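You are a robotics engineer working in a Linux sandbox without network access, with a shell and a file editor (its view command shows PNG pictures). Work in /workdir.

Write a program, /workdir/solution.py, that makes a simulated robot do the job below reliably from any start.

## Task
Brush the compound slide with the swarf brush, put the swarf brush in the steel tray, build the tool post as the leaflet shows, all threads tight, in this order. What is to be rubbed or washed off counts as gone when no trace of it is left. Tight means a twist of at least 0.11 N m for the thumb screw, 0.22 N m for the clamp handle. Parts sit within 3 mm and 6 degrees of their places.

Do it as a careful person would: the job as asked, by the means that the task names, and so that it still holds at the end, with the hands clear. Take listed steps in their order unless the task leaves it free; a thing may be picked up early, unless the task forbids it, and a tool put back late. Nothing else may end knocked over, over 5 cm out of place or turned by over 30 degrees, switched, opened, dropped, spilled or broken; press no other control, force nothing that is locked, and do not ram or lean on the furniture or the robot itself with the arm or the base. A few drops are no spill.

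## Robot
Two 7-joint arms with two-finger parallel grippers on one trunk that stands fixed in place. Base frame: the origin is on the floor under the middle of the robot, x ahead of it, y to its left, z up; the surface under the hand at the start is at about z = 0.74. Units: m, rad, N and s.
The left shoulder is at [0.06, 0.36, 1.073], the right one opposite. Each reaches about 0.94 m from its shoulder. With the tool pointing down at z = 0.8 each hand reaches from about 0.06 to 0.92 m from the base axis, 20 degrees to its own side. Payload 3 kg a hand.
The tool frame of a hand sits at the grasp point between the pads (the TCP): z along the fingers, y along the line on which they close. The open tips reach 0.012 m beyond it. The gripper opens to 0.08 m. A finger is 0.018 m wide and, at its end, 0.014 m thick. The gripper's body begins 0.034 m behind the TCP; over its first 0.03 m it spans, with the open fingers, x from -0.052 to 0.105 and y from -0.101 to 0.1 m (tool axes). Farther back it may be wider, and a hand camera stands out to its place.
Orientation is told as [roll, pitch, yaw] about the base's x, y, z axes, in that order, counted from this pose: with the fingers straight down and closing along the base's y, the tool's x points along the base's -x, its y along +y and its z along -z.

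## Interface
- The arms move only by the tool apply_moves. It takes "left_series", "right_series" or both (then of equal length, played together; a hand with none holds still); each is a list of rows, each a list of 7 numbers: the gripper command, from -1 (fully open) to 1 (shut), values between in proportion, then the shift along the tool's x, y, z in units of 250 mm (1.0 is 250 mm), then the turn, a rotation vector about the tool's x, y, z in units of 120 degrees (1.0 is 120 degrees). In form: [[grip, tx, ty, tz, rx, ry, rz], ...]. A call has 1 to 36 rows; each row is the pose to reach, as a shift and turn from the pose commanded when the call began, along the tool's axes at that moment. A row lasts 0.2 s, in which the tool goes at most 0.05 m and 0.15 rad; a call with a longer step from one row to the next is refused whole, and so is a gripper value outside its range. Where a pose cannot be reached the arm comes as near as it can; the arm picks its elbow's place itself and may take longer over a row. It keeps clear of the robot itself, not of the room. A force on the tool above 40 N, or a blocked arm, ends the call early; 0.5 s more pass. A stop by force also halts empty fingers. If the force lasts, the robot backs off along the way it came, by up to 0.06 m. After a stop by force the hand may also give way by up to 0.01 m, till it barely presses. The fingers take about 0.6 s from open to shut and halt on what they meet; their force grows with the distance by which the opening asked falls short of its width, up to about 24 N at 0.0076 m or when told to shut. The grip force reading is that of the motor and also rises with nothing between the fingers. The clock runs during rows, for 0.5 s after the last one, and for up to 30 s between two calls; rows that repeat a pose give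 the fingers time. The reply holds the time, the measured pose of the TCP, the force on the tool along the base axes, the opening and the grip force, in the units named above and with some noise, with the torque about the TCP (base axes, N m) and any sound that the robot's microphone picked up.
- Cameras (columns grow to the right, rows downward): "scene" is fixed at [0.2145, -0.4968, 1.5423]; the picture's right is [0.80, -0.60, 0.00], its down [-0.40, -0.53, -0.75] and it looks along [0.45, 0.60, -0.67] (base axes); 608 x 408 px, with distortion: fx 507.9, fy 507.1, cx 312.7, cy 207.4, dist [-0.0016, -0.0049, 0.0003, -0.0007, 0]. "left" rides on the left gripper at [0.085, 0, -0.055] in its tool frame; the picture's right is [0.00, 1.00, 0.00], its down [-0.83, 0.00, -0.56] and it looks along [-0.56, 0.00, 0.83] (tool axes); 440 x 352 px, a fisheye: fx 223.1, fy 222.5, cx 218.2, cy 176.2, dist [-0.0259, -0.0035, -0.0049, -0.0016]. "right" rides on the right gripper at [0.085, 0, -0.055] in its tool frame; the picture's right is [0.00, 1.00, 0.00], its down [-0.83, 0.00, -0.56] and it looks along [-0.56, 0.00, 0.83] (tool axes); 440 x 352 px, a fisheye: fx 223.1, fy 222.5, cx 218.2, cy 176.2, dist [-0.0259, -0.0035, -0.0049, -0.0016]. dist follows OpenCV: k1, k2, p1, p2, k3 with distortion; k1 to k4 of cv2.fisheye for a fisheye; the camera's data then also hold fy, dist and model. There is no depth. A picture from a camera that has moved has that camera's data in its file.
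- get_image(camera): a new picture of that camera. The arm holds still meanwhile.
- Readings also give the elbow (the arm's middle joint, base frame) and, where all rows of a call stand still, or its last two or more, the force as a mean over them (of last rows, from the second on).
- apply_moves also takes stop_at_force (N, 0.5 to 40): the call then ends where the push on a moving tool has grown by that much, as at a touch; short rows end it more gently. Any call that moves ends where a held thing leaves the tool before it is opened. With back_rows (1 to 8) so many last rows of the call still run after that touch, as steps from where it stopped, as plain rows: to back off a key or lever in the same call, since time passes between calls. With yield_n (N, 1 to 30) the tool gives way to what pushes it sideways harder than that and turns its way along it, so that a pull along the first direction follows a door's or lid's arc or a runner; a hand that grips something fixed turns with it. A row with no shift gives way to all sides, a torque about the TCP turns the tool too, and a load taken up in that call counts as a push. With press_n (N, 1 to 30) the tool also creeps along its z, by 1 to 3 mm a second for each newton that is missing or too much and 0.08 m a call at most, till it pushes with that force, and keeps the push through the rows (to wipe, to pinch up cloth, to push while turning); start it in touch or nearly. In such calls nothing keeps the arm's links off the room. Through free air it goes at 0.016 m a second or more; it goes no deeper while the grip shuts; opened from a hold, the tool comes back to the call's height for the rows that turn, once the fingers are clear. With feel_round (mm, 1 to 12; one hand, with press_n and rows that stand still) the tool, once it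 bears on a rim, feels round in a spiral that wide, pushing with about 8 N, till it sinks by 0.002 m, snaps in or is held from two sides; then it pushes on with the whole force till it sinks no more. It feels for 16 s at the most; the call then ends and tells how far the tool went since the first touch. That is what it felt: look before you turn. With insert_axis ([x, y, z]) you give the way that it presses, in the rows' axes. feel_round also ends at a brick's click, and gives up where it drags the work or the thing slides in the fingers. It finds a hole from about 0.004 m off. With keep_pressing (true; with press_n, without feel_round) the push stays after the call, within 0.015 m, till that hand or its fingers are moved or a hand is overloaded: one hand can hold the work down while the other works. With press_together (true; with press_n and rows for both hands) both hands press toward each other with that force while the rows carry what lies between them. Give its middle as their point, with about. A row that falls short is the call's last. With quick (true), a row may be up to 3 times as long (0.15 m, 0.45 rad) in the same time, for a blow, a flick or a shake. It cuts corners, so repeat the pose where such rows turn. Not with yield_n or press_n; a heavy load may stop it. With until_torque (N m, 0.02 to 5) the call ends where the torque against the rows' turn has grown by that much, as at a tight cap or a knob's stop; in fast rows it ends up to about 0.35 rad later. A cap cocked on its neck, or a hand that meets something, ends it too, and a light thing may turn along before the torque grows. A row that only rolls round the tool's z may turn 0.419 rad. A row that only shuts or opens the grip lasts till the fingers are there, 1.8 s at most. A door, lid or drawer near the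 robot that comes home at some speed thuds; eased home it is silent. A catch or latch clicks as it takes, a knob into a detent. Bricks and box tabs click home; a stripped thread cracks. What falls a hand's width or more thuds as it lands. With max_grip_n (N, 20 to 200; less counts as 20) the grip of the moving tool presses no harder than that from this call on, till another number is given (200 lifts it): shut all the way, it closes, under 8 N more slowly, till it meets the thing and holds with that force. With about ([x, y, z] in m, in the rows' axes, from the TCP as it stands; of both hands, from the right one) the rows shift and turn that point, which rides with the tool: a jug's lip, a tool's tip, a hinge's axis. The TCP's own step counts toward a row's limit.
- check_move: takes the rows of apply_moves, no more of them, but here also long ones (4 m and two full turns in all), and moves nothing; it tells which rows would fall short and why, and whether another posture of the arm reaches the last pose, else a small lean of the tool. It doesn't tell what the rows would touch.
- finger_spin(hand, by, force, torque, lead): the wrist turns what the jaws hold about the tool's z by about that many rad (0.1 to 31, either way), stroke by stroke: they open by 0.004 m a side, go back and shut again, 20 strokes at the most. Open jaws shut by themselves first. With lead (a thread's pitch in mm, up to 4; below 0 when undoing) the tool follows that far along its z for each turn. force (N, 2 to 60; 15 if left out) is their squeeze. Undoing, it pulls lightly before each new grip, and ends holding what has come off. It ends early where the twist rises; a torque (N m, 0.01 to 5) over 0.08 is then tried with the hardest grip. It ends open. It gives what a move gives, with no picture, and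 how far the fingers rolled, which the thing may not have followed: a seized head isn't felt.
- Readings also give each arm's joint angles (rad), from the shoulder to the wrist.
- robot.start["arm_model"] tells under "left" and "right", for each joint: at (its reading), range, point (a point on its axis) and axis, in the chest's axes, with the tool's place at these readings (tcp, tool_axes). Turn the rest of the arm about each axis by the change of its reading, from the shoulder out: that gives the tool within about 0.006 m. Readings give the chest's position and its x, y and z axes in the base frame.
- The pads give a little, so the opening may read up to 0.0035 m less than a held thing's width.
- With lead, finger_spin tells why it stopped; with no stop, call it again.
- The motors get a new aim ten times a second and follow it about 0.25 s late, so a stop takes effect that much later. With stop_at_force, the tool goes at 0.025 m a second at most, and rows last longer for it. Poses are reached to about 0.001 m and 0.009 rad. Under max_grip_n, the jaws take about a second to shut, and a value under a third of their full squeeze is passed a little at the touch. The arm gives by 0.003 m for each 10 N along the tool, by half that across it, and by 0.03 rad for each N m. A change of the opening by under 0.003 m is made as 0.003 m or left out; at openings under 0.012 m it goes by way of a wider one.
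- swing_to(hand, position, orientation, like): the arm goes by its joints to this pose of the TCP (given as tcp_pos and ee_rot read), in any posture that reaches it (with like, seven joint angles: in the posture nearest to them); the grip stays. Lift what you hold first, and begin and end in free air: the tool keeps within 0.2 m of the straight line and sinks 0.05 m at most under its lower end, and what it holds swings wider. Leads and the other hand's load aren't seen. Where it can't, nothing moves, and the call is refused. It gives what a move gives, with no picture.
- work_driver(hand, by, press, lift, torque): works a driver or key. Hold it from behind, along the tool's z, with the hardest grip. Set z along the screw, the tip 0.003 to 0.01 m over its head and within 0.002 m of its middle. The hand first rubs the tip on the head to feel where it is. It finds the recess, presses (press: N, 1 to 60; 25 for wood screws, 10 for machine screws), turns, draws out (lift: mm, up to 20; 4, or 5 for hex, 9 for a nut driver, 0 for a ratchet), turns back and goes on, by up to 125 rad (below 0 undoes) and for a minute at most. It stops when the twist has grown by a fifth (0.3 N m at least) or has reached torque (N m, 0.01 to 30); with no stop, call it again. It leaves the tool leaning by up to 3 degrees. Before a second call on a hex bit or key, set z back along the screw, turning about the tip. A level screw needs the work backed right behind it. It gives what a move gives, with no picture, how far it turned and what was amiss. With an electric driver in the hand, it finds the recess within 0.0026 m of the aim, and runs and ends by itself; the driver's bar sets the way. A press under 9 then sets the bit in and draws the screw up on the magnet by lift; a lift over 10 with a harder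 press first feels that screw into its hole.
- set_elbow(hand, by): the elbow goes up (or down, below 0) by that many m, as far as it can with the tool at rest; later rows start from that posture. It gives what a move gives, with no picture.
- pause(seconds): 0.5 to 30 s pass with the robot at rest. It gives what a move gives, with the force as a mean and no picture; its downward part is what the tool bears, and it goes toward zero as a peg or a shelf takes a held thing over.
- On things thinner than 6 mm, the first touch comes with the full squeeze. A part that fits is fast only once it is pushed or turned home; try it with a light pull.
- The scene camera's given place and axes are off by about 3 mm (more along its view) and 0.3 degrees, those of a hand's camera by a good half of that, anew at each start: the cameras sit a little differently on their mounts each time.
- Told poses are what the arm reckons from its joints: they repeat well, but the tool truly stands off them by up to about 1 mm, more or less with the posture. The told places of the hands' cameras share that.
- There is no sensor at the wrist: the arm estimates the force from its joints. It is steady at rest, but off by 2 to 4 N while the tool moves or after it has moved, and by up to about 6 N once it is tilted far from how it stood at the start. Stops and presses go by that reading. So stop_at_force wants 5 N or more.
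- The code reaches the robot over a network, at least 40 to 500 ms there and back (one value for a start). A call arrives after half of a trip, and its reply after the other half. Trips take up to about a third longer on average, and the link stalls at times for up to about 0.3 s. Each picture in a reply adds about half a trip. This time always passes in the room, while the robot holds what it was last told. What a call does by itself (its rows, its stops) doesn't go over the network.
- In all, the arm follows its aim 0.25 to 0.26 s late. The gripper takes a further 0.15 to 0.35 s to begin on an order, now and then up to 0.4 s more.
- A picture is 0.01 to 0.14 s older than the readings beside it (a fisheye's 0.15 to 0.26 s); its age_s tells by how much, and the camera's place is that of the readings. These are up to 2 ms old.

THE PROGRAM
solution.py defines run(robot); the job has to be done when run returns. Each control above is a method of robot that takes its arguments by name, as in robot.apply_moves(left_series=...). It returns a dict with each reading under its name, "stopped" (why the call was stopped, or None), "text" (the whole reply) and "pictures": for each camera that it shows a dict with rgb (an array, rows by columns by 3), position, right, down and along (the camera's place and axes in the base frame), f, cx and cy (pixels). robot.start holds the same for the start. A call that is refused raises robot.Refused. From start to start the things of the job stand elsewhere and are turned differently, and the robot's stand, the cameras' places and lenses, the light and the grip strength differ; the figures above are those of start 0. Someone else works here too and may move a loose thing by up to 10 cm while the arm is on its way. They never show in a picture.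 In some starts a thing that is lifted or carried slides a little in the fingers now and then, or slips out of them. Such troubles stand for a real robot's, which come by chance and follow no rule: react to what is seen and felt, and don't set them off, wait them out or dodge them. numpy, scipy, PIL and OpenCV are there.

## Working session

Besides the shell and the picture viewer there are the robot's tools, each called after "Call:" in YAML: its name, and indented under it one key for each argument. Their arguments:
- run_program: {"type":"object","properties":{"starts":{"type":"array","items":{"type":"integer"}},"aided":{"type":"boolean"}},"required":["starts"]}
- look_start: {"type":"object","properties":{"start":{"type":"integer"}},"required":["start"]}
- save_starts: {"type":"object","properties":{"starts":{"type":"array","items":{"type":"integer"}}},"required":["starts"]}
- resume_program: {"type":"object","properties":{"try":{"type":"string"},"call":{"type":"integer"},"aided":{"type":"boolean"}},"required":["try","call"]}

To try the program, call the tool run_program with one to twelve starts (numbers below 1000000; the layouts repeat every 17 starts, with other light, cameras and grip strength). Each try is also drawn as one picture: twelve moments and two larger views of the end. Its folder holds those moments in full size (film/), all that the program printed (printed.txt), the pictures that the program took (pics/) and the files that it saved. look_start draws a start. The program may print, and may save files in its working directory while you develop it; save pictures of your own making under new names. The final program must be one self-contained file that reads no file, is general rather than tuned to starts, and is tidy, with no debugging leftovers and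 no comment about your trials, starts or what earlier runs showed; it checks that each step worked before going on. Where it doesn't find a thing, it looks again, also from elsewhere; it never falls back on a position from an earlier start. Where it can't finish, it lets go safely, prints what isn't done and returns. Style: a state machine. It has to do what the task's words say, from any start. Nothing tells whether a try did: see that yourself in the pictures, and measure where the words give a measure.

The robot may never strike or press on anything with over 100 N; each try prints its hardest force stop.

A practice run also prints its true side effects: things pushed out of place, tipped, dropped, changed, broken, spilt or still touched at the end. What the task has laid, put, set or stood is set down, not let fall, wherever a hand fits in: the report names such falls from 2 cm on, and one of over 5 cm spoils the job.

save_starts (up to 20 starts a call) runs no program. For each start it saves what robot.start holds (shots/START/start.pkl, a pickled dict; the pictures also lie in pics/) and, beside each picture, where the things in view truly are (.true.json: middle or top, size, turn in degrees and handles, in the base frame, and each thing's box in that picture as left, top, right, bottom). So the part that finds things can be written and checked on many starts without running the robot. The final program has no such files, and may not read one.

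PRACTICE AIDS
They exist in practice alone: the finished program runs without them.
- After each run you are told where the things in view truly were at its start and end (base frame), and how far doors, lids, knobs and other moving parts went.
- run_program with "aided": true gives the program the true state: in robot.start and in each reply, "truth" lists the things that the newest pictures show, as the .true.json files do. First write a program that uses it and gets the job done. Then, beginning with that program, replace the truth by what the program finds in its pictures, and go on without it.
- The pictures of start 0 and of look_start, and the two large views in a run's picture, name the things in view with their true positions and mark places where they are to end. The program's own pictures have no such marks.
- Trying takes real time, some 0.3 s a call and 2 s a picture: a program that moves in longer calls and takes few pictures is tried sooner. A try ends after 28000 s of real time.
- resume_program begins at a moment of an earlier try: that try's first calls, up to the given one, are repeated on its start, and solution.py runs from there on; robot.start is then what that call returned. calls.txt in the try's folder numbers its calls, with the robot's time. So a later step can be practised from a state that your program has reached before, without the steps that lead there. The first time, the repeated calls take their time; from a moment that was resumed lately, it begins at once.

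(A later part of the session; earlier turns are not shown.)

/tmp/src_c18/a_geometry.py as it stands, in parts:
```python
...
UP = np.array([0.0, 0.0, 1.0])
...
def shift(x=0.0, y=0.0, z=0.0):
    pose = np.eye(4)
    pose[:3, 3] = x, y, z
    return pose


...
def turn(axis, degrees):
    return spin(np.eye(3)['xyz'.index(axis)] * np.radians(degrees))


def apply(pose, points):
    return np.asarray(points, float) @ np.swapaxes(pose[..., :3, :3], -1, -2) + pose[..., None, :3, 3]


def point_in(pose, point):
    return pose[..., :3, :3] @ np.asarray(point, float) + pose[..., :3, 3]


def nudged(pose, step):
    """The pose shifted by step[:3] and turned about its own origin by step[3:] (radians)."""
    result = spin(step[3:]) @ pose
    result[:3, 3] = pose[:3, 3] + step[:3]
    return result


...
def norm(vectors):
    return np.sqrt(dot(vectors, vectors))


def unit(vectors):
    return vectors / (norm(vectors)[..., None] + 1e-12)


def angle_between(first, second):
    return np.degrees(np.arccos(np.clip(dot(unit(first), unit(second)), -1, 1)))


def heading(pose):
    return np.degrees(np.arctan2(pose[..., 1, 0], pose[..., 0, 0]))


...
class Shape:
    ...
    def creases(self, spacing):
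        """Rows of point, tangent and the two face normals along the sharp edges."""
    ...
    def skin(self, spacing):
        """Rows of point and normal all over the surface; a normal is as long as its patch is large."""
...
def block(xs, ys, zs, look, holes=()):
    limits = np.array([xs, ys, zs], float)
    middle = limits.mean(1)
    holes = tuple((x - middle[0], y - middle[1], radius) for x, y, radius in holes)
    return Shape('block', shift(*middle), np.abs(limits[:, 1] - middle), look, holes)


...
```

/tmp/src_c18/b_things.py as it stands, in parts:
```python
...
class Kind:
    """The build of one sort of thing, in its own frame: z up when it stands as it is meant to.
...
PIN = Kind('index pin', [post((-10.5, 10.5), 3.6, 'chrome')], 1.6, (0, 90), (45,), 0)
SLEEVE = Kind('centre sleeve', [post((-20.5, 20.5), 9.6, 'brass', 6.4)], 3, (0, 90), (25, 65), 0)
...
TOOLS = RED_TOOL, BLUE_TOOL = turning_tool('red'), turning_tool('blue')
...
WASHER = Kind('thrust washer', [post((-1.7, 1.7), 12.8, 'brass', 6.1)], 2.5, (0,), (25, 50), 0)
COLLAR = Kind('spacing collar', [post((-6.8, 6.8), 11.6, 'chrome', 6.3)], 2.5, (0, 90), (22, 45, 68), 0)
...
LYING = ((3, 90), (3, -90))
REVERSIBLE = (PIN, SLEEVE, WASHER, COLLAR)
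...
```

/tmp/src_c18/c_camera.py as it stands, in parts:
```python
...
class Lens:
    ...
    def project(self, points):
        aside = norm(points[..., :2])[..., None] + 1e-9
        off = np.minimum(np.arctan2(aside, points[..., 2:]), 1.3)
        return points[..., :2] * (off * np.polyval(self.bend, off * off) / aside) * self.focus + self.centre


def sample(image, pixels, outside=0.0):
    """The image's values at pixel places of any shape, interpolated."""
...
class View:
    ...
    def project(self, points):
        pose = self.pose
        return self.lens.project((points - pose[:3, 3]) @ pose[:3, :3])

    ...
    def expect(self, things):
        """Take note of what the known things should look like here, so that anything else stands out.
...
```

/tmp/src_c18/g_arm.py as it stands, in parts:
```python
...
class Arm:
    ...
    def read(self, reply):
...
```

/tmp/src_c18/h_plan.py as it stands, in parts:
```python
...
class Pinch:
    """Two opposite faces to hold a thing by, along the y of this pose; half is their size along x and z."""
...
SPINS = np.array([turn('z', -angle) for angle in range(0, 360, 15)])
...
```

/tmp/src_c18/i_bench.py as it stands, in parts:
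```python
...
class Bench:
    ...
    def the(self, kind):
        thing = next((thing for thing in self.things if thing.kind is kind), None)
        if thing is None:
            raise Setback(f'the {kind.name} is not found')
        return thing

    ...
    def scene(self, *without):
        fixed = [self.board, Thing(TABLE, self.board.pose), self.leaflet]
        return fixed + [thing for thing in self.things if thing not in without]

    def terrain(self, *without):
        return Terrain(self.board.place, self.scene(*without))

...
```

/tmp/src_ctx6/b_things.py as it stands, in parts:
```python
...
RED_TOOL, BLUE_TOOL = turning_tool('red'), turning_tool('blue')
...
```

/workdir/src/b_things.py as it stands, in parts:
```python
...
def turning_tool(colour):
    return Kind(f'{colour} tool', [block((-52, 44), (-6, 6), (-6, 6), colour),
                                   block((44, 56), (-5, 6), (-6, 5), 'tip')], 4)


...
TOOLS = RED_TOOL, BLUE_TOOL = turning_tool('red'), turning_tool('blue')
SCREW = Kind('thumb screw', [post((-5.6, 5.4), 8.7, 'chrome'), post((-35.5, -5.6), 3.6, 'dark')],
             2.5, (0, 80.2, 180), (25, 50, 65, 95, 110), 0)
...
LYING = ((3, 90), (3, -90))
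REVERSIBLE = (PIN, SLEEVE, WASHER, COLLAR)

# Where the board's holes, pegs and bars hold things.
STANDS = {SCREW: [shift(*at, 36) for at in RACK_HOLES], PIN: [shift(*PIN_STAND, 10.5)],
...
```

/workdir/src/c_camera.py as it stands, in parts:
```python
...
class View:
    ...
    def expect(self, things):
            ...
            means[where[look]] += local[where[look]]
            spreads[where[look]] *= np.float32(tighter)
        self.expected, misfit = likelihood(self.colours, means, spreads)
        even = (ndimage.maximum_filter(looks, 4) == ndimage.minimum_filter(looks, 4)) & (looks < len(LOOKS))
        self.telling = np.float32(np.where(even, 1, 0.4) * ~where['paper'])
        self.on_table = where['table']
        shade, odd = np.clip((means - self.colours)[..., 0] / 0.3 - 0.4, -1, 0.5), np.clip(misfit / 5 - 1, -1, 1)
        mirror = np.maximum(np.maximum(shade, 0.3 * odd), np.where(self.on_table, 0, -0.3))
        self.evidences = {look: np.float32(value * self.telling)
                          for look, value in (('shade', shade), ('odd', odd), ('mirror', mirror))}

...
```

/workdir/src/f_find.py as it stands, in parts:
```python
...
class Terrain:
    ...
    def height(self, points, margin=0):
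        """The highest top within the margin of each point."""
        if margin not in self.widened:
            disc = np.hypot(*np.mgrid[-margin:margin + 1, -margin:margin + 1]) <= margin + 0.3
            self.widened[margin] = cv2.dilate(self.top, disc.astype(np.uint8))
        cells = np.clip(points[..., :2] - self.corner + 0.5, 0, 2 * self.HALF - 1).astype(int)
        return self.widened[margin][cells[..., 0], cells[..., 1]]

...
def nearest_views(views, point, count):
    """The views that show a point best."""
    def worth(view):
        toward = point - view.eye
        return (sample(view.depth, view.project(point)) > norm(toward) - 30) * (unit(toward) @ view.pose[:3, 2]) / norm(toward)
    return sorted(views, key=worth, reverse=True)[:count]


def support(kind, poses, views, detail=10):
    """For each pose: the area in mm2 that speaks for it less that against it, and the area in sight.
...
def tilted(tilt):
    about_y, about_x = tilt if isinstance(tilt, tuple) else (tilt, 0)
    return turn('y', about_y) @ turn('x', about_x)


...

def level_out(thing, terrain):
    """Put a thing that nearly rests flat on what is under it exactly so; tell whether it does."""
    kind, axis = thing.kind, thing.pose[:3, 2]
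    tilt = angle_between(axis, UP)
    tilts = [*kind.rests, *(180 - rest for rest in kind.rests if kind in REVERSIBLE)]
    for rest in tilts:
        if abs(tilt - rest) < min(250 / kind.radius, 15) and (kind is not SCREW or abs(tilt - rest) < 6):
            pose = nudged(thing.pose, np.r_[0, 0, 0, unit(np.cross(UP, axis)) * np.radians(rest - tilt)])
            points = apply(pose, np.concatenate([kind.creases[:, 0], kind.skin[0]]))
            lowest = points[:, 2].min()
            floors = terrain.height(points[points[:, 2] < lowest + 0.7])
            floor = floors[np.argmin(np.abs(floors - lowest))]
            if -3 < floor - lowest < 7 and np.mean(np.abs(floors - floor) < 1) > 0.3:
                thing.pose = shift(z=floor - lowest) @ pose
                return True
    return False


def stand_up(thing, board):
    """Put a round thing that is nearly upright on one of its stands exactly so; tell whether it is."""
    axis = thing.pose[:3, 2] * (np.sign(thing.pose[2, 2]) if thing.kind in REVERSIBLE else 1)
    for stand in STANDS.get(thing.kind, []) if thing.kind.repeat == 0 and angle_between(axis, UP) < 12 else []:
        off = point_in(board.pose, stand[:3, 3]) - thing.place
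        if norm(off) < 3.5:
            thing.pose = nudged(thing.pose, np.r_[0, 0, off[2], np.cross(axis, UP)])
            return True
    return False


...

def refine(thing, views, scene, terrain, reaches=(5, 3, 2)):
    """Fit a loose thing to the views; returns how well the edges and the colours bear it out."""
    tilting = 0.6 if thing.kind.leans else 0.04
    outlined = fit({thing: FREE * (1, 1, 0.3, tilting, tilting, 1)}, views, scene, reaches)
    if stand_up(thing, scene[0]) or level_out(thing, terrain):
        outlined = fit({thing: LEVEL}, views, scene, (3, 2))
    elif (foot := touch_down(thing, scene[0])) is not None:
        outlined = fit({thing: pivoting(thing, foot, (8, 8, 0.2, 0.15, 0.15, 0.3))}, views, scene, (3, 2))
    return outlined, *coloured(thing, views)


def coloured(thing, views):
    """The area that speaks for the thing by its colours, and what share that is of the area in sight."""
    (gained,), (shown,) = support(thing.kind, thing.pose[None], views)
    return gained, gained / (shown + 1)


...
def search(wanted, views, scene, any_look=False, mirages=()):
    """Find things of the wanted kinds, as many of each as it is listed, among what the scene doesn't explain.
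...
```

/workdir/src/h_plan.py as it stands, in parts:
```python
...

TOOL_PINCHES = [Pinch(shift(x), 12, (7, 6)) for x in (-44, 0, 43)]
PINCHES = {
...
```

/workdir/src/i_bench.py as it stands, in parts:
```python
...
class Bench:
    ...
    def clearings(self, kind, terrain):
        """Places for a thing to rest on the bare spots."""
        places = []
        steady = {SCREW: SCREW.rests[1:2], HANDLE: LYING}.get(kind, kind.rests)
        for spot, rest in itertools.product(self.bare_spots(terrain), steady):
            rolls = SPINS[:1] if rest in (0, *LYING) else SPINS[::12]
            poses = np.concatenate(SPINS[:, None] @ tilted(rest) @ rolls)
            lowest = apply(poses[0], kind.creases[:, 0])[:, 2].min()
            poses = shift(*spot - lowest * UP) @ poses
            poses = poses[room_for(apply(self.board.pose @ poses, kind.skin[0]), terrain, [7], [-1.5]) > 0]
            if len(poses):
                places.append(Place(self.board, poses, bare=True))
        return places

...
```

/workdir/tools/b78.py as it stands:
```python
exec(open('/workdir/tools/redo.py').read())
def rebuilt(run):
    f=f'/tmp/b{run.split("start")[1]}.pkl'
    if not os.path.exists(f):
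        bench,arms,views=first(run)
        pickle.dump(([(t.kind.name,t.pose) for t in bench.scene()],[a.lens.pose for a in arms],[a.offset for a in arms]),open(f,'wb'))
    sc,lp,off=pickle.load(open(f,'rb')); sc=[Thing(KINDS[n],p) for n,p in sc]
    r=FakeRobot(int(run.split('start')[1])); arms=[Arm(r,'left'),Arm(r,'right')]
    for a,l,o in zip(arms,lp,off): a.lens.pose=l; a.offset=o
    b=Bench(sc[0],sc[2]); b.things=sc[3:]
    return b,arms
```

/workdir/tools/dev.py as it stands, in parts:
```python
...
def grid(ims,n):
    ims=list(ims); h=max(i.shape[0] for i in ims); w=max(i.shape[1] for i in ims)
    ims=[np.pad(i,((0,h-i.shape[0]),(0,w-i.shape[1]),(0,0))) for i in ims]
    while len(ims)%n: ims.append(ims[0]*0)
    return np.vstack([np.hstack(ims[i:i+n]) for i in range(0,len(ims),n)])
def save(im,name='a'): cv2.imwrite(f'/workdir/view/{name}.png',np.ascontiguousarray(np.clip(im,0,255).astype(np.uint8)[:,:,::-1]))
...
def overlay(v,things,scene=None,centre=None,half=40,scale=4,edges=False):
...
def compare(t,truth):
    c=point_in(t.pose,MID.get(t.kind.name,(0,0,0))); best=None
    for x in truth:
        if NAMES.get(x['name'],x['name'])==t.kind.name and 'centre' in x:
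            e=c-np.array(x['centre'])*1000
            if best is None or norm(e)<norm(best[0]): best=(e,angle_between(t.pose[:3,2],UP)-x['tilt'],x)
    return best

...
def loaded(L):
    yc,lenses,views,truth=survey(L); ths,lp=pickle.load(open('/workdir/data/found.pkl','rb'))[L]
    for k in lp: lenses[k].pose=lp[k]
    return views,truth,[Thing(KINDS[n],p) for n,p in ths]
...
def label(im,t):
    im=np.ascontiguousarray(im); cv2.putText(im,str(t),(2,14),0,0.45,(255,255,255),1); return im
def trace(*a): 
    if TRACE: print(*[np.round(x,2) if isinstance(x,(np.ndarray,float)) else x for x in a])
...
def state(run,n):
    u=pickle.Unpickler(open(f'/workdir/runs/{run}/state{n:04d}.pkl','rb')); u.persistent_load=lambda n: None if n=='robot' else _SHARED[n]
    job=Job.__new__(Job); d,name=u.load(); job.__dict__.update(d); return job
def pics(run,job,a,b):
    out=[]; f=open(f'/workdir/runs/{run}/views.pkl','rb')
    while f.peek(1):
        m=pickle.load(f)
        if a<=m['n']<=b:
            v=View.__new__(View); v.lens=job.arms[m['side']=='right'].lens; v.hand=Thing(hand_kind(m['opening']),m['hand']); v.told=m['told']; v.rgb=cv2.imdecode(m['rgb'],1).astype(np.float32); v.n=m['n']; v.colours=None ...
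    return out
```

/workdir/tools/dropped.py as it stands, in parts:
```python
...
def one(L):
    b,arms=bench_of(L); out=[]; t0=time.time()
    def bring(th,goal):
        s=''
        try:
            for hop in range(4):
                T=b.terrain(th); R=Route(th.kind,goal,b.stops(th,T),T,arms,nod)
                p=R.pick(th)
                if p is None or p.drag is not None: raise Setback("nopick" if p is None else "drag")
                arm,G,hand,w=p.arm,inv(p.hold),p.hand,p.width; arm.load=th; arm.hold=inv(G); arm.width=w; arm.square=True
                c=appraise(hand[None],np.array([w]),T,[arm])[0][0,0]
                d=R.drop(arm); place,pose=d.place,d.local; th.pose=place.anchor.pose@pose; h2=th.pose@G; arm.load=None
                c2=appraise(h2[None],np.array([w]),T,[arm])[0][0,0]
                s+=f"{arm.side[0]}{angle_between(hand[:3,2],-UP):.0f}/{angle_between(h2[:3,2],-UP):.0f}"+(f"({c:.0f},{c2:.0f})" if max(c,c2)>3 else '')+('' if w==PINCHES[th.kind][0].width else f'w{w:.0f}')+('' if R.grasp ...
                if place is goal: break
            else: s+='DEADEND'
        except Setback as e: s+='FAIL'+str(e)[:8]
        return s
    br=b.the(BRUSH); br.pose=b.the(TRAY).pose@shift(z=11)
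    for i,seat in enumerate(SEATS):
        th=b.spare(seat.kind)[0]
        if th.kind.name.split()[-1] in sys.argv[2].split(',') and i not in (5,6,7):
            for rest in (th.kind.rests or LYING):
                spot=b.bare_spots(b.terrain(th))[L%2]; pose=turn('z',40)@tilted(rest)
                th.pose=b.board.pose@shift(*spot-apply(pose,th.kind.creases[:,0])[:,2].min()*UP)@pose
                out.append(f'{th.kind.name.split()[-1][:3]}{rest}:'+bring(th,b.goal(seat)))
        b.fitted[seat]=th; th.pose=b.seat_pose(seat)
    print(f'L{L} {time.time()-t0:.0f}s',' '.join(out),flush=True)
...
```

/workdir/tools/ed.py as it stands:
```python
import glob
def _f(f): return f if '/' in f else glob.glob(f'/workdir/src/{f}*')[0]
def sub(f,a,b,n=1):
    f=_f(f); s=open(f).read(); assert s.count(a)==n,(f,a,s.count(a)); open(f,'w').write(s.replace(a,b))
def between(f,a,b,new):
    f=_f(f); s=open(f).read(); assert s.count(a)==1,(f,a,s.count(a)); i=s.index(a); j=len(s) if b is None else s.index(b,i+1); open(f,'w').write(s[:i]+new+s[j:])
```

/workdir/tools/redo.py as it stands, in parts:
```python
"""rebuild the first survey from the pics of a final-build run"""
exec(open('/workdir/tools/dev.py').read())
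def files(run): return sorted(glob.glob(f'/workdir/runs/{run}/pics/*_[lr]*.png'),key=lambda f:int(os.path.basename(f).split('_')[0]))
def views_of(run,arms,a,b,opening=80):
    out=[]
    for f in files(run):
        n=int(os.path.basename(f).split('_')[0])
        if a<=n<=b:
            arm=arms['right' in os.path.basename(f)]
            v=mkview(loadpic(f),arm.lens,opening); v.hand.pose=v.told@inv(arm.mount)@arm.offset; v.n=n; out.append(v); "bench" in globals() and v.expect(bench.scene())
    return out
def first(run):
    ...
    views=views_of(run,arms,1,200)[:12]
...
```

View /workdir/view/a.png

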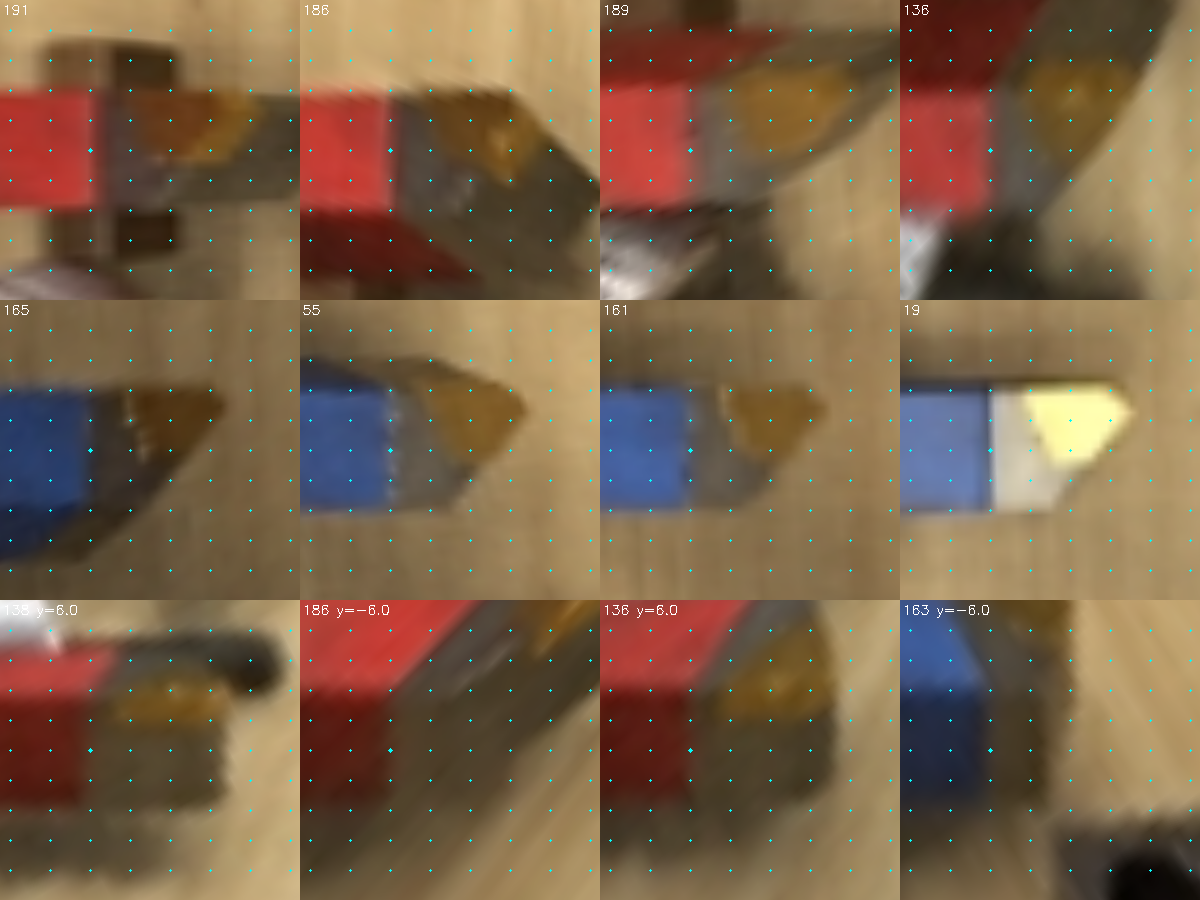

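```bash
cd /workdir && export OMP_NUM_THREADS=1 OPENBLAS_NUM_THREADS=1 && cp -r src /tmp/src_061 && python3 - <<'E'
exec(open('/workdir/tools/ed.py').read())
sub('b',"""block((44, 56), (-5, 6), (-6, 5), 'tip')], 4)""","""block((44, 56), (-5, 6), (-6, 5), 'tip')], 4, (0, -90), (12, -12, 25, -25, 40, -40))""")
sub('b',"""SCREW = Kind(""","""TIP = Kind('tip of a tool', [block((44, 50), (-6, 6), (-6, 6), 'bare'), block((50, 55.5), (0.5, 6), (-6, 3), 'bare'),
                             block((49.5, 55.5), (0.5, 6.1), (3, 6.1), 'gold')], 1.2)
SCREW = Kind(""")
sub('b',"""REVERSIBLE = (PIN, SLEEVE, WASHER, COLLAR)
""","""REVERSIBLE = (PIN, SLEEVE, WASHER, COLLAR)
ROLLS = np.array([turn('x', angle) for angle in range(0, 360, 90)])
""")
sub('c',"""        self.evidences = {look: np.float32(value * self.telling)
                          for look, value in (('shade', shade), ('odd', odd), ('mirror', mirror))}""",
"""        gold = np.clip(self.colours @ np.float32([0, -4, 8]) - 1.4, -1, 1) * (self.rgb[..., 1] < 235)
        self.evidences = {look: np.float32(value * self.telling)
                          for look, value in dict(shade=shade, odd=odd, mirror=mirror, gold=gold, bare=0).items()}""")
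between('f',"def level_out(","def stand_up(",'''def level_out(thing, terrain):
    """Put a thing that nearly rests flat on what is under it exactly so; tell whether it does."""
    kind, upward = thing.kind, thing.pose[2, :3]
    for rest, roll in itertools.product(kind.rests, ROLLS[::1 if kind in TOOLS else 2 if kind in REVERSIBLE else 4]):
        rested = (tilted(rest) @ roll)[2, :3]
        around = np.degrees(np.arctan2(upward[1], upward[0]) - np.arctan2(rested[1], rested[0]))
        axis = (thing.pose @ turn('z', kind.repeat * round(around / kind.repeat) if kind.repeat else around))[:3, :3] @ rested
        if (tilt := angle_between(axis, UP)) < min(250 / kind.radius, 6 if kind is SCREW else 15):
            pose = nudged(thing.pose, np.r_[0, 0, 0, unit(np.cross(axis, UP)) * np.radians(tilt)])
            points = apply(pose, np.concatenate([kind.creases[:, 0], kind.skin[0]]))
            lowest = points[:, 2].min()
            floors = terrain.height(points[points[:, 2] < lowest + 0.7])
            floor = floors[np.argmin(np.abs(floors - lowest))]
            if -3 < floor - lowest < 7 and np.mean(np.abs(floors - floor) < 1) > 0.3:
                thing.pose = shift(z=floor - lowest) @ pose
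                return True
    return False


''')
sub('f','''def refine(thing''','''def roll_over(tool, views):
    """Turn a tool onto another of its four sides if the gold insert on its tip clearly shows that it lies so."""
    gained = support(TIP, tool.pose @ ROLLS, views, 20)[0]
    trace('roll', gained)
    tool.pose = tool.pose @ ROLLS[np.argmax(gained + (4, 0, 0, 0))]


def refine(thing''')
sub('f',"""    return outlined, *coloured(thing, views)""","""    if thing.kind in TOOLS:
        roll_over(thing, views)
    return outlined, *coloured(thing, views)""")
sub('h',"TOOL_PINCHES = [Pinch(shift(x), 12, (7, 6)) for x in (-44, 0, 43)]","TOOL_PINCHES = [Pinch(roll @ shift(x), 12, (7, 6)) for roll in ROLLS for x in (-44, 0, 43)]")
sub('i',"rolls = SPINS[:1] if rest in (0, *LYING) else SPINS[::12]","rolls = SPINS[::12] if rest and not kind.repeat else SPINS[:1]")
E
grep -n "def between" -A8 tools/ed.py; grep -n "def level_out" -B3 -A22 src/f_find.py | tail -9
cat > /tmp/t3.py <<'E'
exec(open('/workdir/tools/dev.py').read())
TRACE=False
def one(L):
    views,truth,sc=loaded(L); out=f'L{L} '
    rest=[t for t in sc if t.kind not in TOOLS]
    t0=time.time(); found=search(list(TOOLS),views,sc[:3]); out+=f'{time.time()-t0:.1f}s '
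    for t in found:
        old=next(o for o in sc if o.kind is t.kind); e=compare(t,truth)
        g=support(TIP,t.pose@ROLLS,nearest_views(views,t.place+8*UP,4),20)[0]
        out+=f'| {t.kind.name[:3]} {e[0].round(1)} old {compare(old,truth)[0].round(1)} up {(t.pose[2,:2]*57.3).round(1)} g {g.round()} '
    print(out,flush=True)
from multiprocessing import Pool
cv2.setNumThreads(1)
Pool(2).map(one,range(17),1)
E
python3 /tmp/t3.py
```

```text
5:def between(f,a,b,new):
6-    f=_f(f); s=open(f).read(); assert s.count(a)==1,(f,a,s.count(a)); i=s.index(a); j=len(s) if b is None else s.index(b,i+1); open(f,'w').write(s[:i]+new+s[j:])
196-                thing.pose = shift(z=floor - lowest) @ pose
197-                return True
198-    return False
199-
200-
201-def stand_up(thing, board):
202-    """Put a round thing that is nearly upright on one of its stands exactly so; tell whether it is."""
203-    axis = thing.pose[:3, 2] * (np.sign(thing.pose[2, 2]) if thing.kind in REVERSIBLE else 1)
204-    for stand in STANDS.get(thing.kind, []) if thing.kind.repeat == 0 and angle_between(axis, UP) < 12 else []:
L1 2.3s | red [ 0.4 -0.5  0.2] old [ 0.4 -0.5  0. ] up [0.2 0.3] g [ 22. -23.  -9.   0.] | blu [ 0.6  1.7 -0.9] old [ 0.7  1.6 -0.9] up [-0.1 -0.1] g [  3. -20.  -4.  -3.] 
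L0 2.4s | red [ 0.5  0.2 -0.4] old [ 0.6  0.2 -0.5] up [0.3 0.4] g [ 20. -24.  -8.  -3.] | blu [0.  0.3 0.7] old [0.1 0.3 0.6] up [ 0.5 -1.7] g [  1. -22.  -5.  -3.] 
L2 2.3s | red [ 0.6 -0.7  0.4] old [ 0.5 -0.7  0.3] up [0.  0.4] g [ 18. -24.  -9.  -2.] | blu [ 1.4 -0.4  1.1] old [ 1.4 -0.4  1.1] up [ 0.3 -0.5] g [  3. -21.  -4.  -2.] 
L3 2.4s | red [ 0.1 -0.2  0.3] old [ 0.2 -0.3  0.1] up [-0.   0.5] g [ 22. -24.  -9.  -2.] | blu [ 0.4 -0.8 -0.2] old [ 0.4 -0.8 -0.5] up [0.2 0.2] g [ -4.  -7.  -9. -21.] 
L4 2.4s | red [ 0.3 -0.3 -0.5] old [ 0.3 -0.4 -1.1] up [0.3 0.7] g [ 18. -24.  -9.  -5.] | blu [-0.7  0.9  1.3] old [-0.7  1.   1. ] up [ 0.6 -1.9] g [  4. -21.  -5.  -3.] 
L5 2.3s | red [-0.   0.3  0.1] old [0.  0.3 0.1] up [0.2 0.2] g [ 22. -24.  -9.  -1.] | blu [-0.2 -1.  -0.2] old [-0.2 -1.  -0.4] up [ 0.2 -0. ] g [  5. -20.  -4.  -1.] 
L7 2.2s | red [ 0.8 -0.2 -0.2] old [ 0.8 -0.2 -0.4] up [0.1 0.2] g [ 21. -23.  -8.   0.] | blu [0.7 0.3 1. ] old [0.7 0.4 0.9] up [0.4 0.4] g [  2. -20.  -4.  -3.] 
L6 2.5s | red [0.1 0.3 0.2] old [-0.   0.5 -0. ] up [0.  0.1] g [ 21. -23.  -8.  -1.] | blu [ 0.3 -1.5 -0.4] old [ 0.1 -3.3  0.5] up [0.2 1.1] g [  0. -19.  -4.  -2.] 
L8 2.2s | red [0.4 0.1 0.5] old [0.4 0.1 0.6] up [-0.4 -0. ] g [ 23. -24.  -9.  -1.] | blu [ 1.3 -0.8 -0.3] old [ 1.3 -0.9 -0.4] up [0.3 0.8] g [  5. -19.  -4.  -1.] 
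L9 2.4s | blu [0.  0.1 0.2] old [ 0.   0.1 -0. ] up [0.1 0.1] g [  4. -20.  -4.  -2.] | red [-0.2 -0.1 -0.2] old [-0.2 -0.1 -0.5] up [0.3 0.5] g [ 23. -23.  -9.   0.] 
L10 2.3s | red [-0.1  0.2 -0. ] old [-0.1  0.2 -0.2] up [0.2 0.5] g [ 20. -23.  -9.  -1.] | blu [-0.3  0.  -0.6] old [-0.3  0.  -0.7] up [0.2 1. ] g [  3. -20.  -4.  -3.] 
L11 2.3s | red [-0.1  0.1  0.3] old [-0.1  0.1 -0.2] up [0.2 0.6] g [ 16. -23.  -9.  -3.] | blu [-0.   0.3  0.7] old [-0.   0.   0.4] up [0.3 1.3] g [ -4. -20.  -4.  -7.] 
L12 2.2s | red [-0.5 -0.1  0.1] old [-0.4 -0.1 -0.2] up [0.2 0.3] g [ 19. -24.  -9.  -2.] | blu [-0.5 -0.3  0.2] old [-0.6 -0.3 -0. ] up [ 0.3 -0.6] g [ -4.  -7.  -8. -20.] 
L13 2.3s | blu [ 0.9 -1.4 -0.6] old [ 0.9 -1.4 -0.8] up [0.1 0.1] g [ -8. -19.  -4. -10.] | red [-0.1 -1.   0.6] old [-0.  -0.9  0.5] up [0.1 0.1] g [ 20. -23.  -8.   1.] 
L14 2.2s | red [ 0.1 -0.5  0.4] old [-0.  -0.5  0.4] up [0.1 0.3] g [ 20. -24.  -9.  -1.] | blu [ 0.7 -0.7  0.5] old [ 0.7 -0.7  0.5] up [0.4 1. ] g [  2. -19.  -4.  -3.] 
L15 2.4s | red [-0.3 -0.6 -0. ] old [-0.3 -0.6 -0.5] up [0.4 0.6] g [ 20. -23.  -8.  -0.] | blu [-0.5 -0.9  1. ] old [-0.5 -0.7  0.7] up [0.3 1.5] g [ -5.  -9. -10. -21.] 
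L16 2.4s | red [-0.5  0.2  0.2] old [-0.4  0.3  0.2] up [0.1 0.2] g [ 18. -24.  -8.   0.] | blu [ 0.5 -0.9 -0. ] old [ 0.6 -0.8 -0.3] up [ 0.2 -0.5] g [  2. -21.  -4.  -1.] 
```

```bash
cd /workdir && export OMP_NUM_THREADS=1 OPENBLAS_NUM_THREADS=1 && cat > /tmp/t4.py <<'E'
exec(open('/workdir/tools/dev.py').read())
TRACE=False
ims=[]
for L in (3,12,15,13,0):
    views,truth,sc=loaded(L)
    for v in views: v.expect(sc[:3])
    for k in (BLUE_TOOL,RED_TOOL):
        t=next(o for o in sc if o.kind is k)
        for v in nearest_views(views,t.place+8*UP,4):
            px=v.project(apply(t.pose,[(52.5,3.3,6),(47,-2,6),(50,-14,0),(30,0,6)]))
            if k is BLUE_TOOL: print(L,round(norm(v.eye-t.place)),sample(v.rgb,px)[0].round(),*sample(v.colours,px).round(2)[:3],support(TIP,t.pose@ROLLS,[v],20)[0].round())
            ims.append(label(overlay(v,[],centre=point_in(t.pose,(50,0,0)),half=15,scale=5),L))
save(grid(ims,8))
E
python3 /tmp/t4.py
```

```text
3 199 [240. 228. 149.] [0.51 0.04 0.11] [ 0.41  0.29 -0.03] [ 0.11 -0.03  0.01] [-24. -19.   0. -12.]
3 272 [140. 108.  63.] [-0.02 -0.2   0.04] [-0.01  0.43 -0.12] [ 0.44 -0.01  0.  ] [-12. -10.  -2. -13.]
3 238 [133. 100.  46.] [-0.48 -0.43  0.14] [-0.37  0.24 -0.03] [-0.22 -0.04  0.01] [ 19. -30. -10.   4.]
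3 356 [117.  90.  61.] [-0.33 -0.06 -0.02] [-0.49  0.24 -0.1 ] [ 0.16 -0.02  0.01] [-26. -28. -11.  -8.]
12 202 [235. 235. 169.] [0.51 0.1  0.08] [ 0.4   0.28 -0.03] [ 0.04 -0.04  0.01] [-29. -19.   0. -14.]
12 275 [167. 137.  77.] [ 0.03 -0.28  0.08] [-0.06  0.15 -0.04] [ 0.27 -0.04  0.01] [ -3. -10.  -2. -13.]
12 241 [120.  95.  42.] [-0.44 -0.48  0.16] [-0.27  0.25 -0.03] [-0.27 -0.06  0.01] [ 23. -24. -10.   6.]
12 358 [113.  89.  55.] [-0.51 -0.19  0.02] [-0.66  0.17 -0.08] [ 0.08 -0.02  0.  ] [-19. -28. -11.  -9.]
15 200 [232. 227. 161.] [0.53 0.11 0.09] [ 0.42  0.29 -0.03] [ 0.11 -0.03  0.01] [-32. -19.   0. -18.]
15 274 [188. 148.  84.] [ 0.03 -0.3   0.08] [-0.02  0.14 -0.05] [ 0.45 -0.01  0.02] [ -2. -10.  -2. -13.]
15 239 [123.  93.  41.] [-0.52 -0.48  0.16] [-0.36  0.28 -0.04] [-0.25 -0.05  0.  ] [ 20. -28. -10.   6.]
15 357 [132. 101.  61.] [-0.39 -0.23  0.03] [-0.61 -0.08 -0.02] [ 0.18 -0.01  0.01] [-18. -28. -11.  -9.]
13 199 [230. 230. 165.] [0.46 0.09 0.08] [ 0.39  0.29 -0.03] [ 0.05 -0.04  0.  ] [-33. -19.  -0. -19.]
13 238 [120.  96.  44.] [-0.53 -0.47  0.16] [-0.35  0.28 -0.04] [-0.26 -0.06  0.01] [ 24. -26. -10.   5.]
13 274 [95. 68. 32.] [-0.57 -0.5   0.08] [-0.34  0.49 -0.12] [ 0.41 -0.    0.  ] [  1. -10.  -2. -13.]
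13 290 [87. 60. 31.] [-0.7  -0.43  0.02] [-0.58  0.37 -0.12] [ 0.18 -0.02 -0.  ] [ -5. -20.  -5. -10.]
0 200 [224. 224. 149.] [ 0.53 -0.1   0.13] [ 0.42  0.28 -0.03] [-0.05 -0.03 -0.01] [ -3. -19.  -0.  -1.]
0 274 [104.  84.  53.] [-0.24 -0.29  0.03] [-0.23  0.18 -0.07] [ 0.06 -0.05  0.  ] [ -9. -10.  -1. -13.]
0 239 [109.  90.  46.] [-0.51 -0.46  0.13] [-0.39  0.22 -0.03] [-0.71  0.29 -0.06] [ 21. -29. -10.   1.]
0 357 [98. 82. 58.] [-0.47 -0.14  0.  ] [-0.7   0.15 -0.09] [ 0.04 -0.02  0.01] [-24. -28. -11.  -8.]
```

View /workdir/view/a.png

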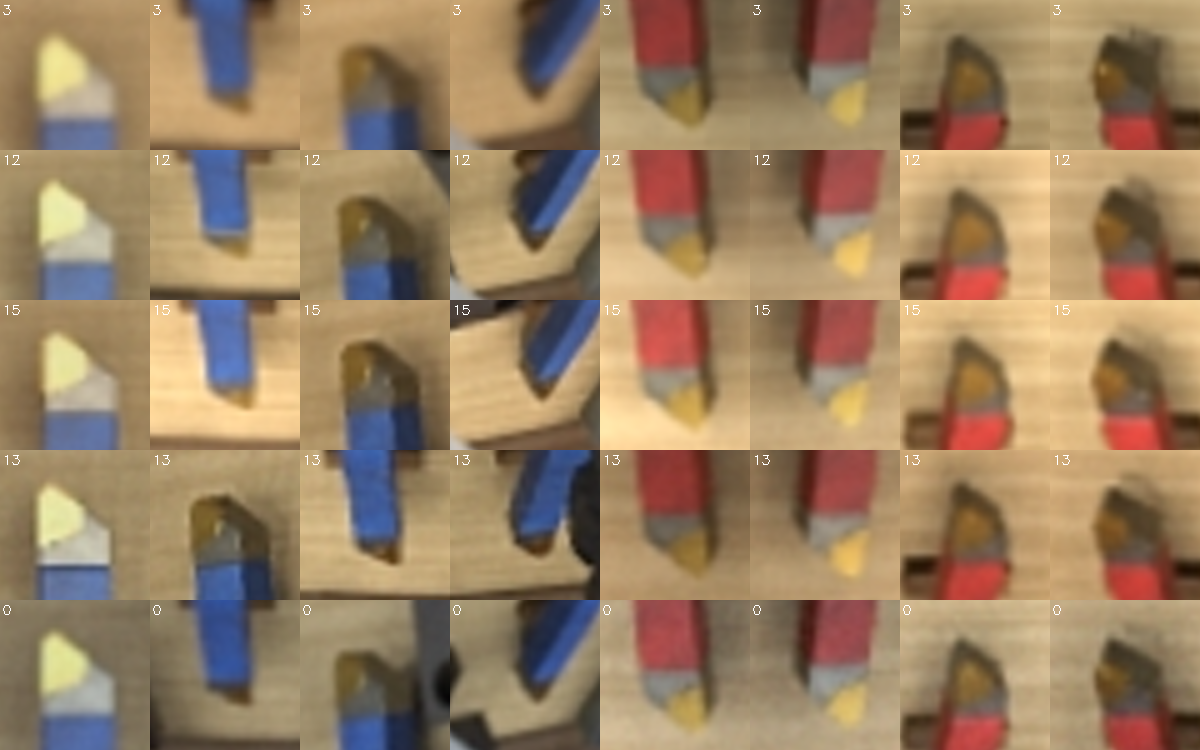

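```bash
cd /workdir && export OMP_NUM_THREADS=1 OPENBLAS_NUM_THREADS=1 && python3 - <<'E'
exec(open('/workdir/tools/ed.py').read())
sub('c',"gold = np.clip(self.colours @ np.float32([0, -4, 8]) - 1.4, -1, 1) * (self.rgb[..., 1] < 235)","gold = np.clip(self.colours @ np.float32([0.3, -2, 16]) - 0.7, -0.3, 1)")
E
python3 /tmp/t3.py | sed 's/old \[[^]]*\]//g; s/up \[[^]]*\]//g'
cat > /tmp/t5.py <<'E'
exec(open('/workdir/tools/b78.py').read())
TRACE=False
ims=[]
def test(bench,views,kind,tag):
    th=bench.the(kind); t0=time.time()
    for t in search([kind],views,bench.scene(th)):
        vs=nearest_views(views,t.place+8*UP,4)
        print(tag,f'{time.time()-t0:.1f}s',point_in(t.pose,(3,0,0)).round(1),'up',t.pose[2,:3].round(2),'head',heading(t.pose).round(),refine(t,vs,bench.scene(th),bench.terrain(th)),support(TIP,t.pose@ROLLS,vs,20)[0].round(1))
        ims.extend(label(overlay(v,[t],centre=point_in(t.pose,(20,0,0)),half=50,scale=3),v.n) for v in vs)
run='061_start78'; bench,arms=rebuilt(run)
test(bench,views_of(run,arms,204,233),RED_TOOL,78)
test(bench,views_of(run,arms,240,271),RED_TOOL,78); del ims[4:]
test(bench,views_of(run,arms,278,308),RED_TOOL,78); del ims[4:]
run='058_start67'; bench,arms=rebuilt(run)
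test(bench,views_of(run,arms,440,600),BLUE_TOOL,67)
print(sorted(glob.glob('runs/060_start56/state*')))
job=state('060_start56',int(sorted(f for f in glob.glob('runs/060_start56/state*') if int(f[-8:-4])>487)[0][-8:-4]))
vs=pics('060_start56',job,487,560); print([v.n for v in vs])
test(job.bench,vs[:12],RED_TOOL,56); del ims[8:]
test(job.bench,vs[12:15],RED_TOOL,56)
save(grid(ims,4))
E
python3 /tmp/t5.py
```

```text
L1 2.4s | red [ 0.4 -0.5  0.2]   g [31. -7. -2. 11.] | blu [ 0.6  1.7 -0.9]   g [26. -5. -1. 10.] 
L0 2.5s | red [ 0.5  0.2 -0.4]   g [30. -7. -2.  8.] | blu [0.  0.3 0.7]   g [24. -6. -1. 10.] 
L2 2.2s | red [ 0.6 -0.7  0.4]   g [29. -7. -2.  8.] | blu [ 1.4 -0.4  1.1]   g [25. -6. -1. 10.] 
L3 2.3s | red [ 0.1 -0.2  0.3]   g [31. -7. -2.  8.] | blu [ 0.4 -0.8 -0.2]   g [23. -6. -1. 11.] 
L4 2.2s | red [ 0.3 -0.3 -0.5]   g [29. -7. -2.  6.] | blu [-0.7  0.9  1.3]   g [24. -6. -1.  9.] 
L5 2.2s | red [-0.   0.3  0.1]   g [31. -7. -2.  9.] | blu [-0.2 -1.  -0.2]   g [25. -5. -1. 10.] 
L6 2.3s | red [0.1 0.3 0.2]   g [30. -7. -2.  9.] | blu [ 0.3 -1.5 -0.4]   g [23. -5. -1. 11.] 
L7 2.2s | red [ 0.8 -0.2 -0.2]   g [30. -7. -2. 10.] | blu [0.7 0.3 1. ]   g [25. -5. -1. 10.] 
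L8 2.2s | red [0.4 0.1 0.5]   g [31. -7. -2.  9.] | blu [ 1.3 -0.8 -0.3]   g [24. -5. -1. 11.] 
L9 2.3s | blu [0.  0.1 0.2]   g [25. -5. -1. 10.] | red [-0.2 -0.1 -0.2]   g [31. -7. -2. 10.] 
L10 2.3s | red [-0.1  0.2 -0. ]   g [30. -7. -2.  9.] | blu [-0.3  0.  -0.6]   g [ 9. -6. -1.  2.] 
L11 2.3s | red [-0.1  0.1  0.3]   g [28. -7. -2.  7.] | blu [-0.   0.3  0.7]   g [23. -6. -1. 10.] 
L12 2.2s | red [-0.5 -0.1  0.1]   g [29. -7. -2.  8.] | blu [-0.5 -0.3  0.2]   g [17. -5. -1.  8.] 
L13 2.2s | blu [ 0.9 -1.4 -0.6]   g [17. -6. -1.  6.] | red [-0.1 -1.   0.6]   g [30. -7. -2. 11.] 
L14 2.2s | red [ 0.1 -0.5  0.4]   g [30. -7. -2.  9.] | blu [ 0.7 -0.7  0.5]   g [22. -5. -1.  9.] 
L15 2.4s | red [-0.3 -0.6 -0. ]   g [29. -7. -2.  9.] | blu [-0.5 -0.9  1. ]   g [19. -6. -1.  7.] 
L16 2.2s | red [-0.5  0.2  0.2]   g [28. -7. -2. 10.] | blu [ 0.5 -0.9 -0. ]   g [19. -6. -1.  8.] 
78 2.2s [736.4  15.3 776.9] up [-0.3   0.95 -0.05] head -168.0 (np.float64(0.7913310846282811), np.float64(840.8258617745354), np.float64(0.7355939998811709)) [ 8.3  0.1 -5.2 -8.1]
78 2.0s [736.5  15.1 777.2] up [-0.31  0.95 -0.06] head -168.0 (np.float64(0.7974742779419742), np.float64(933.6347669579388), np.float64(0.7162263228596644)) [11.2 -1.2 -6.3 -9.7]
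78 2.0s [736.4  15.3 776.9] up [-0.31  0.95 -0.04] head -168.0 (np.float64(0.8042428383910198), np.float64(859.9538827394342), np.float64(0.7075774482808168)) [11.4 -0.7 -4.7 -8.1]
67 6.9s [752.8 218.8 761. ] up [ 0. -0. -1.] head -20.0 (np.float64(0.7272588158516531), np.float64(863.042924018177), np.float64(0.834196969834151)) [-0.8 -5.  -9.4 -6.2]
['runs/060_start56/state0000.pkl', 'runs/060_start56/state0031.pkl', 'runs/060_start56/state0119.pkl', 'runs/060_start56/state0168.pkl', 'runs/060_start56/state0203.pkl', 'runs/060_start56/state0218.pkl', 'runs/060_start56/state0220.pkl', 'runs/060_start56/state0250.pkl', 'runs/060_start56/state0270.pkl', 'runs/060_start56/state0286.pkl', 'runs/060_start56/state0288.pkl', 'runs/060_start56/state0323.pkl', 'runs/060_start56/state0348.pkl', 'runs/060_start56/state0371.pkl', 'runs/060_start56/state0385.pkl', 'runs/060_start56/state0387.pkl', 'runs/060_start56/state0417.pkl', 'runs/060_start56/state0442.pkl', 'runs/060_start56/state0485.pkl', 'runs/060_start56/state0487.pkl', 'runs/060_start56/state0489.pkl', 'runs/060_start56/state0521.pkl', 'runs/060_start56/state0546.pkl', 'runs/060_start56/state0569.pkl', 'runs/060_start56/state0576.pkl', 'runs/060_start56/state0620.pkl', 'runs/060_start56/state0669.pkl', 'runs/060_start56/state0676.pkl', 'runs/060_start56/state0683.pkl', 'runs/060_start56/state0719.pkl', 'runs/060_start56/state0834.pkl', 'runs/060_start56/state0841.pkl', 'runs/060_start56/state0848.pkl', 'runs/060_start56/state0850.pkl', 'runs/060_start56/state0882.pkl', 'runs/060_start56/state0945.pkl', 'runs/060_start56/state0952.pkl', 'runs/060_start56/state0994.pkl', 'runs/060_start56/state1001.pkl', 'runs/060_start56/state1008.pkl']
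[492, 494, 496, 499, 501, 503, 508, 510, 512, 515, 519, 521, 526, 528, 530, 538, 546, 549, 551, 553]
56 2.1s [768.   85.5 787.1] up [-0.01 -1.   -0.08] head 176.0 (np.float64(0.7827330714787536), np.float64(849.1989085408916), np.float64(0.707371968726318)) [ 3.6 -8.4 -4.4 -0.6]
56 0.9s [766.2  85.5 786.9] up [ 0. -1. -0.] head 176.0 (np.float64(0.791922595978948), np.float64(924.3830925919276), np.float64(0.7751992385784059)) [ 5.8 -5.7 -6.6 -1.3]
```

View /workdir/view/a.png

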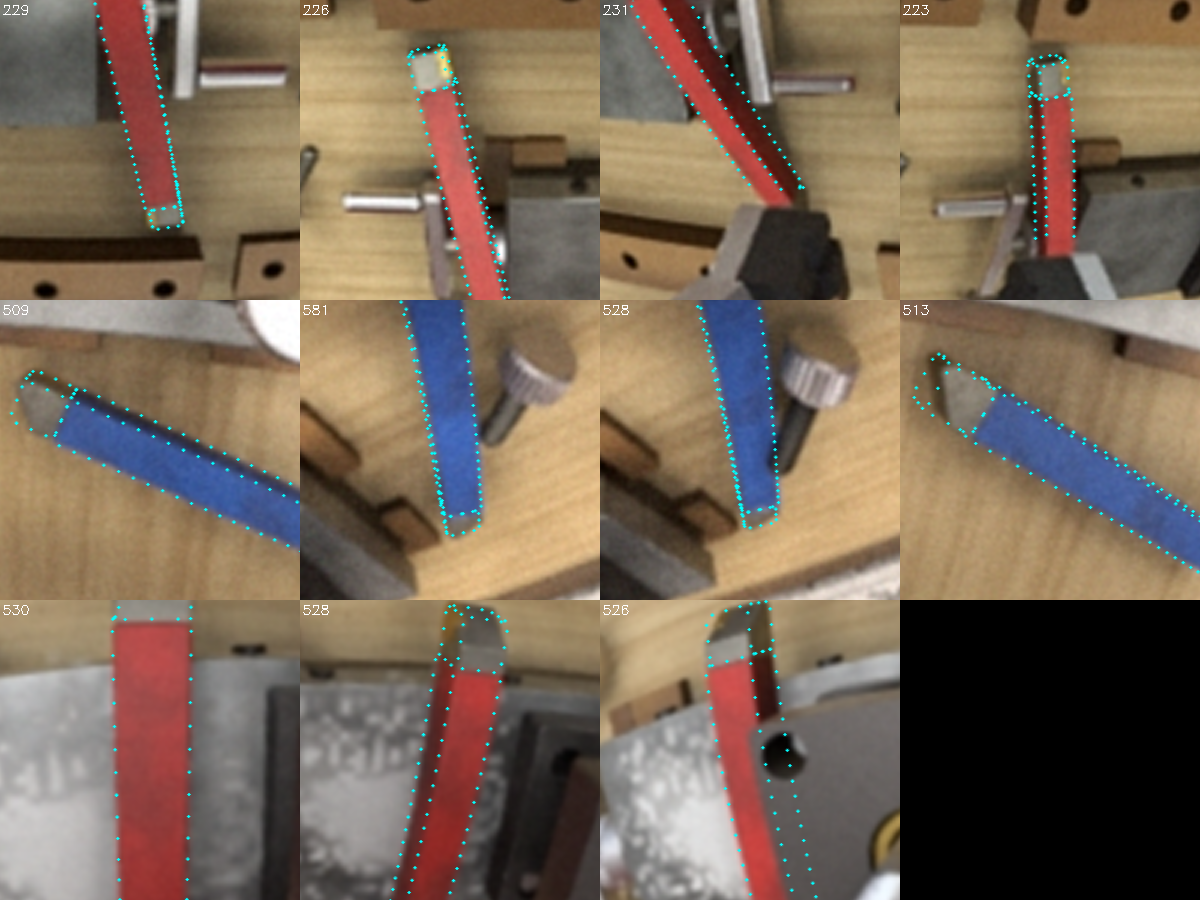

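```bash
cd /workdir && export OMP_NUM_THREADS=1 OPENBLAS_NUM_THREADS=1 && python3 - <<'E'
exec(open('/workdir/tools/ed.py').read())
sub('f',"gained + (4, 0, 0, 0)","gained + (2, 0, 0, 0)")
E
sed -i 's/for rest in (th.kind.rests or LYING):/for rest in (th.kind.rests or LYING)+((0,90),(0,-90),(0,180),(18,90),(-18,180))*(th.kind in TOOLS):/' tools/dropped.py; time python3 tools/dropped.py 0,3,7,10 tool
```

```text
L0 137s too0:l5/5 too-90:r38/52 too(0, 90):l30/60>F>r45/45 too(0, -90):l30/60>F>l45/45 too(0, 180):l37/53>F>r53/37 too(18, 90):l48/60>F>r45/45 too(-18, 180):l34/38>F>r38/52 too0:l5/5 too-90:r45/45>F>l0/0 too(0, 90):l30/60>F>r45/45>F>l0/0 too(0, -90):l30/60>F>l60/30>F>l0/0 too(0, 180):l30/60>F>l60/30>F>l0/0 too(18, 90):l48/60>F>r45/45>F>l0/0 too(-18, 180):l34/38>F>r45/45>F>l0/0
L3 253s too0:r0/0>F>r0/0 too-90:r38/52 too(0, 90):FAILno place too(0, -90):r30/60(5,2)AWK>F>r38/52 too(0, 180):r30/60(5,2)AWK>F>l38/52 too(18, 90):FAILno place too(-18, 180):r34/38>F>l38/52 too0:r0/0>F>r0/0 too-90:r60/30>F>r0/0 too(0, 90):FAILno place too(0, -90):r30/60(5,2)AWK>F>r60/30>F>r0/0 too(0, 180):r30/60(5,2)AWK>F>r60/30>F>r0/0 too(18, 90):FAILno place too(-18, 180):r34/38>F>r60/30>F>r0/0
L7 160s too0:r12/12 too-90:r45/45 too(0, 90):r30/60>F>r45/45 too(0, -90):r30/60>F>l45/45 too(0, 180):r30/60>F>l45/45 too(18, 90):FAILno place too(-18, 180):r27/45>F>l45/45 too0:r30/30 too-90:r60/30>F>l12/12 too(0, 90):r30/60>F>r60/30>F>l12/12 too(0, -90):r30/60>F>l60/30>F>l0/0 too(0, 180):r30/60>F>l60/30>F>l0/0 too(18, 90):FAILno place too(-18, 180):r27/45>F>l60/30>F>l0/0
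L10 176s too0:l0/0 too-90:l60/30 too(0, 90):FAILno place too(0, -90):FAILno place too(0, 180):FAILno place too(18, 90):FAILno place too(-18, 180):l12/60>F>r45/45 too0:l0/0 too-90:l60/30>F>l5/5 too(0, 90):FAILno place too(0, -90):FAILno place too(0, 180):FAILno place too(18, 90):FAILno place too(-18, 180):l12/60>F>l53/37>F>l5/5
real	7m10.018s
user	11m12.514s
sys	0m31.732s
```

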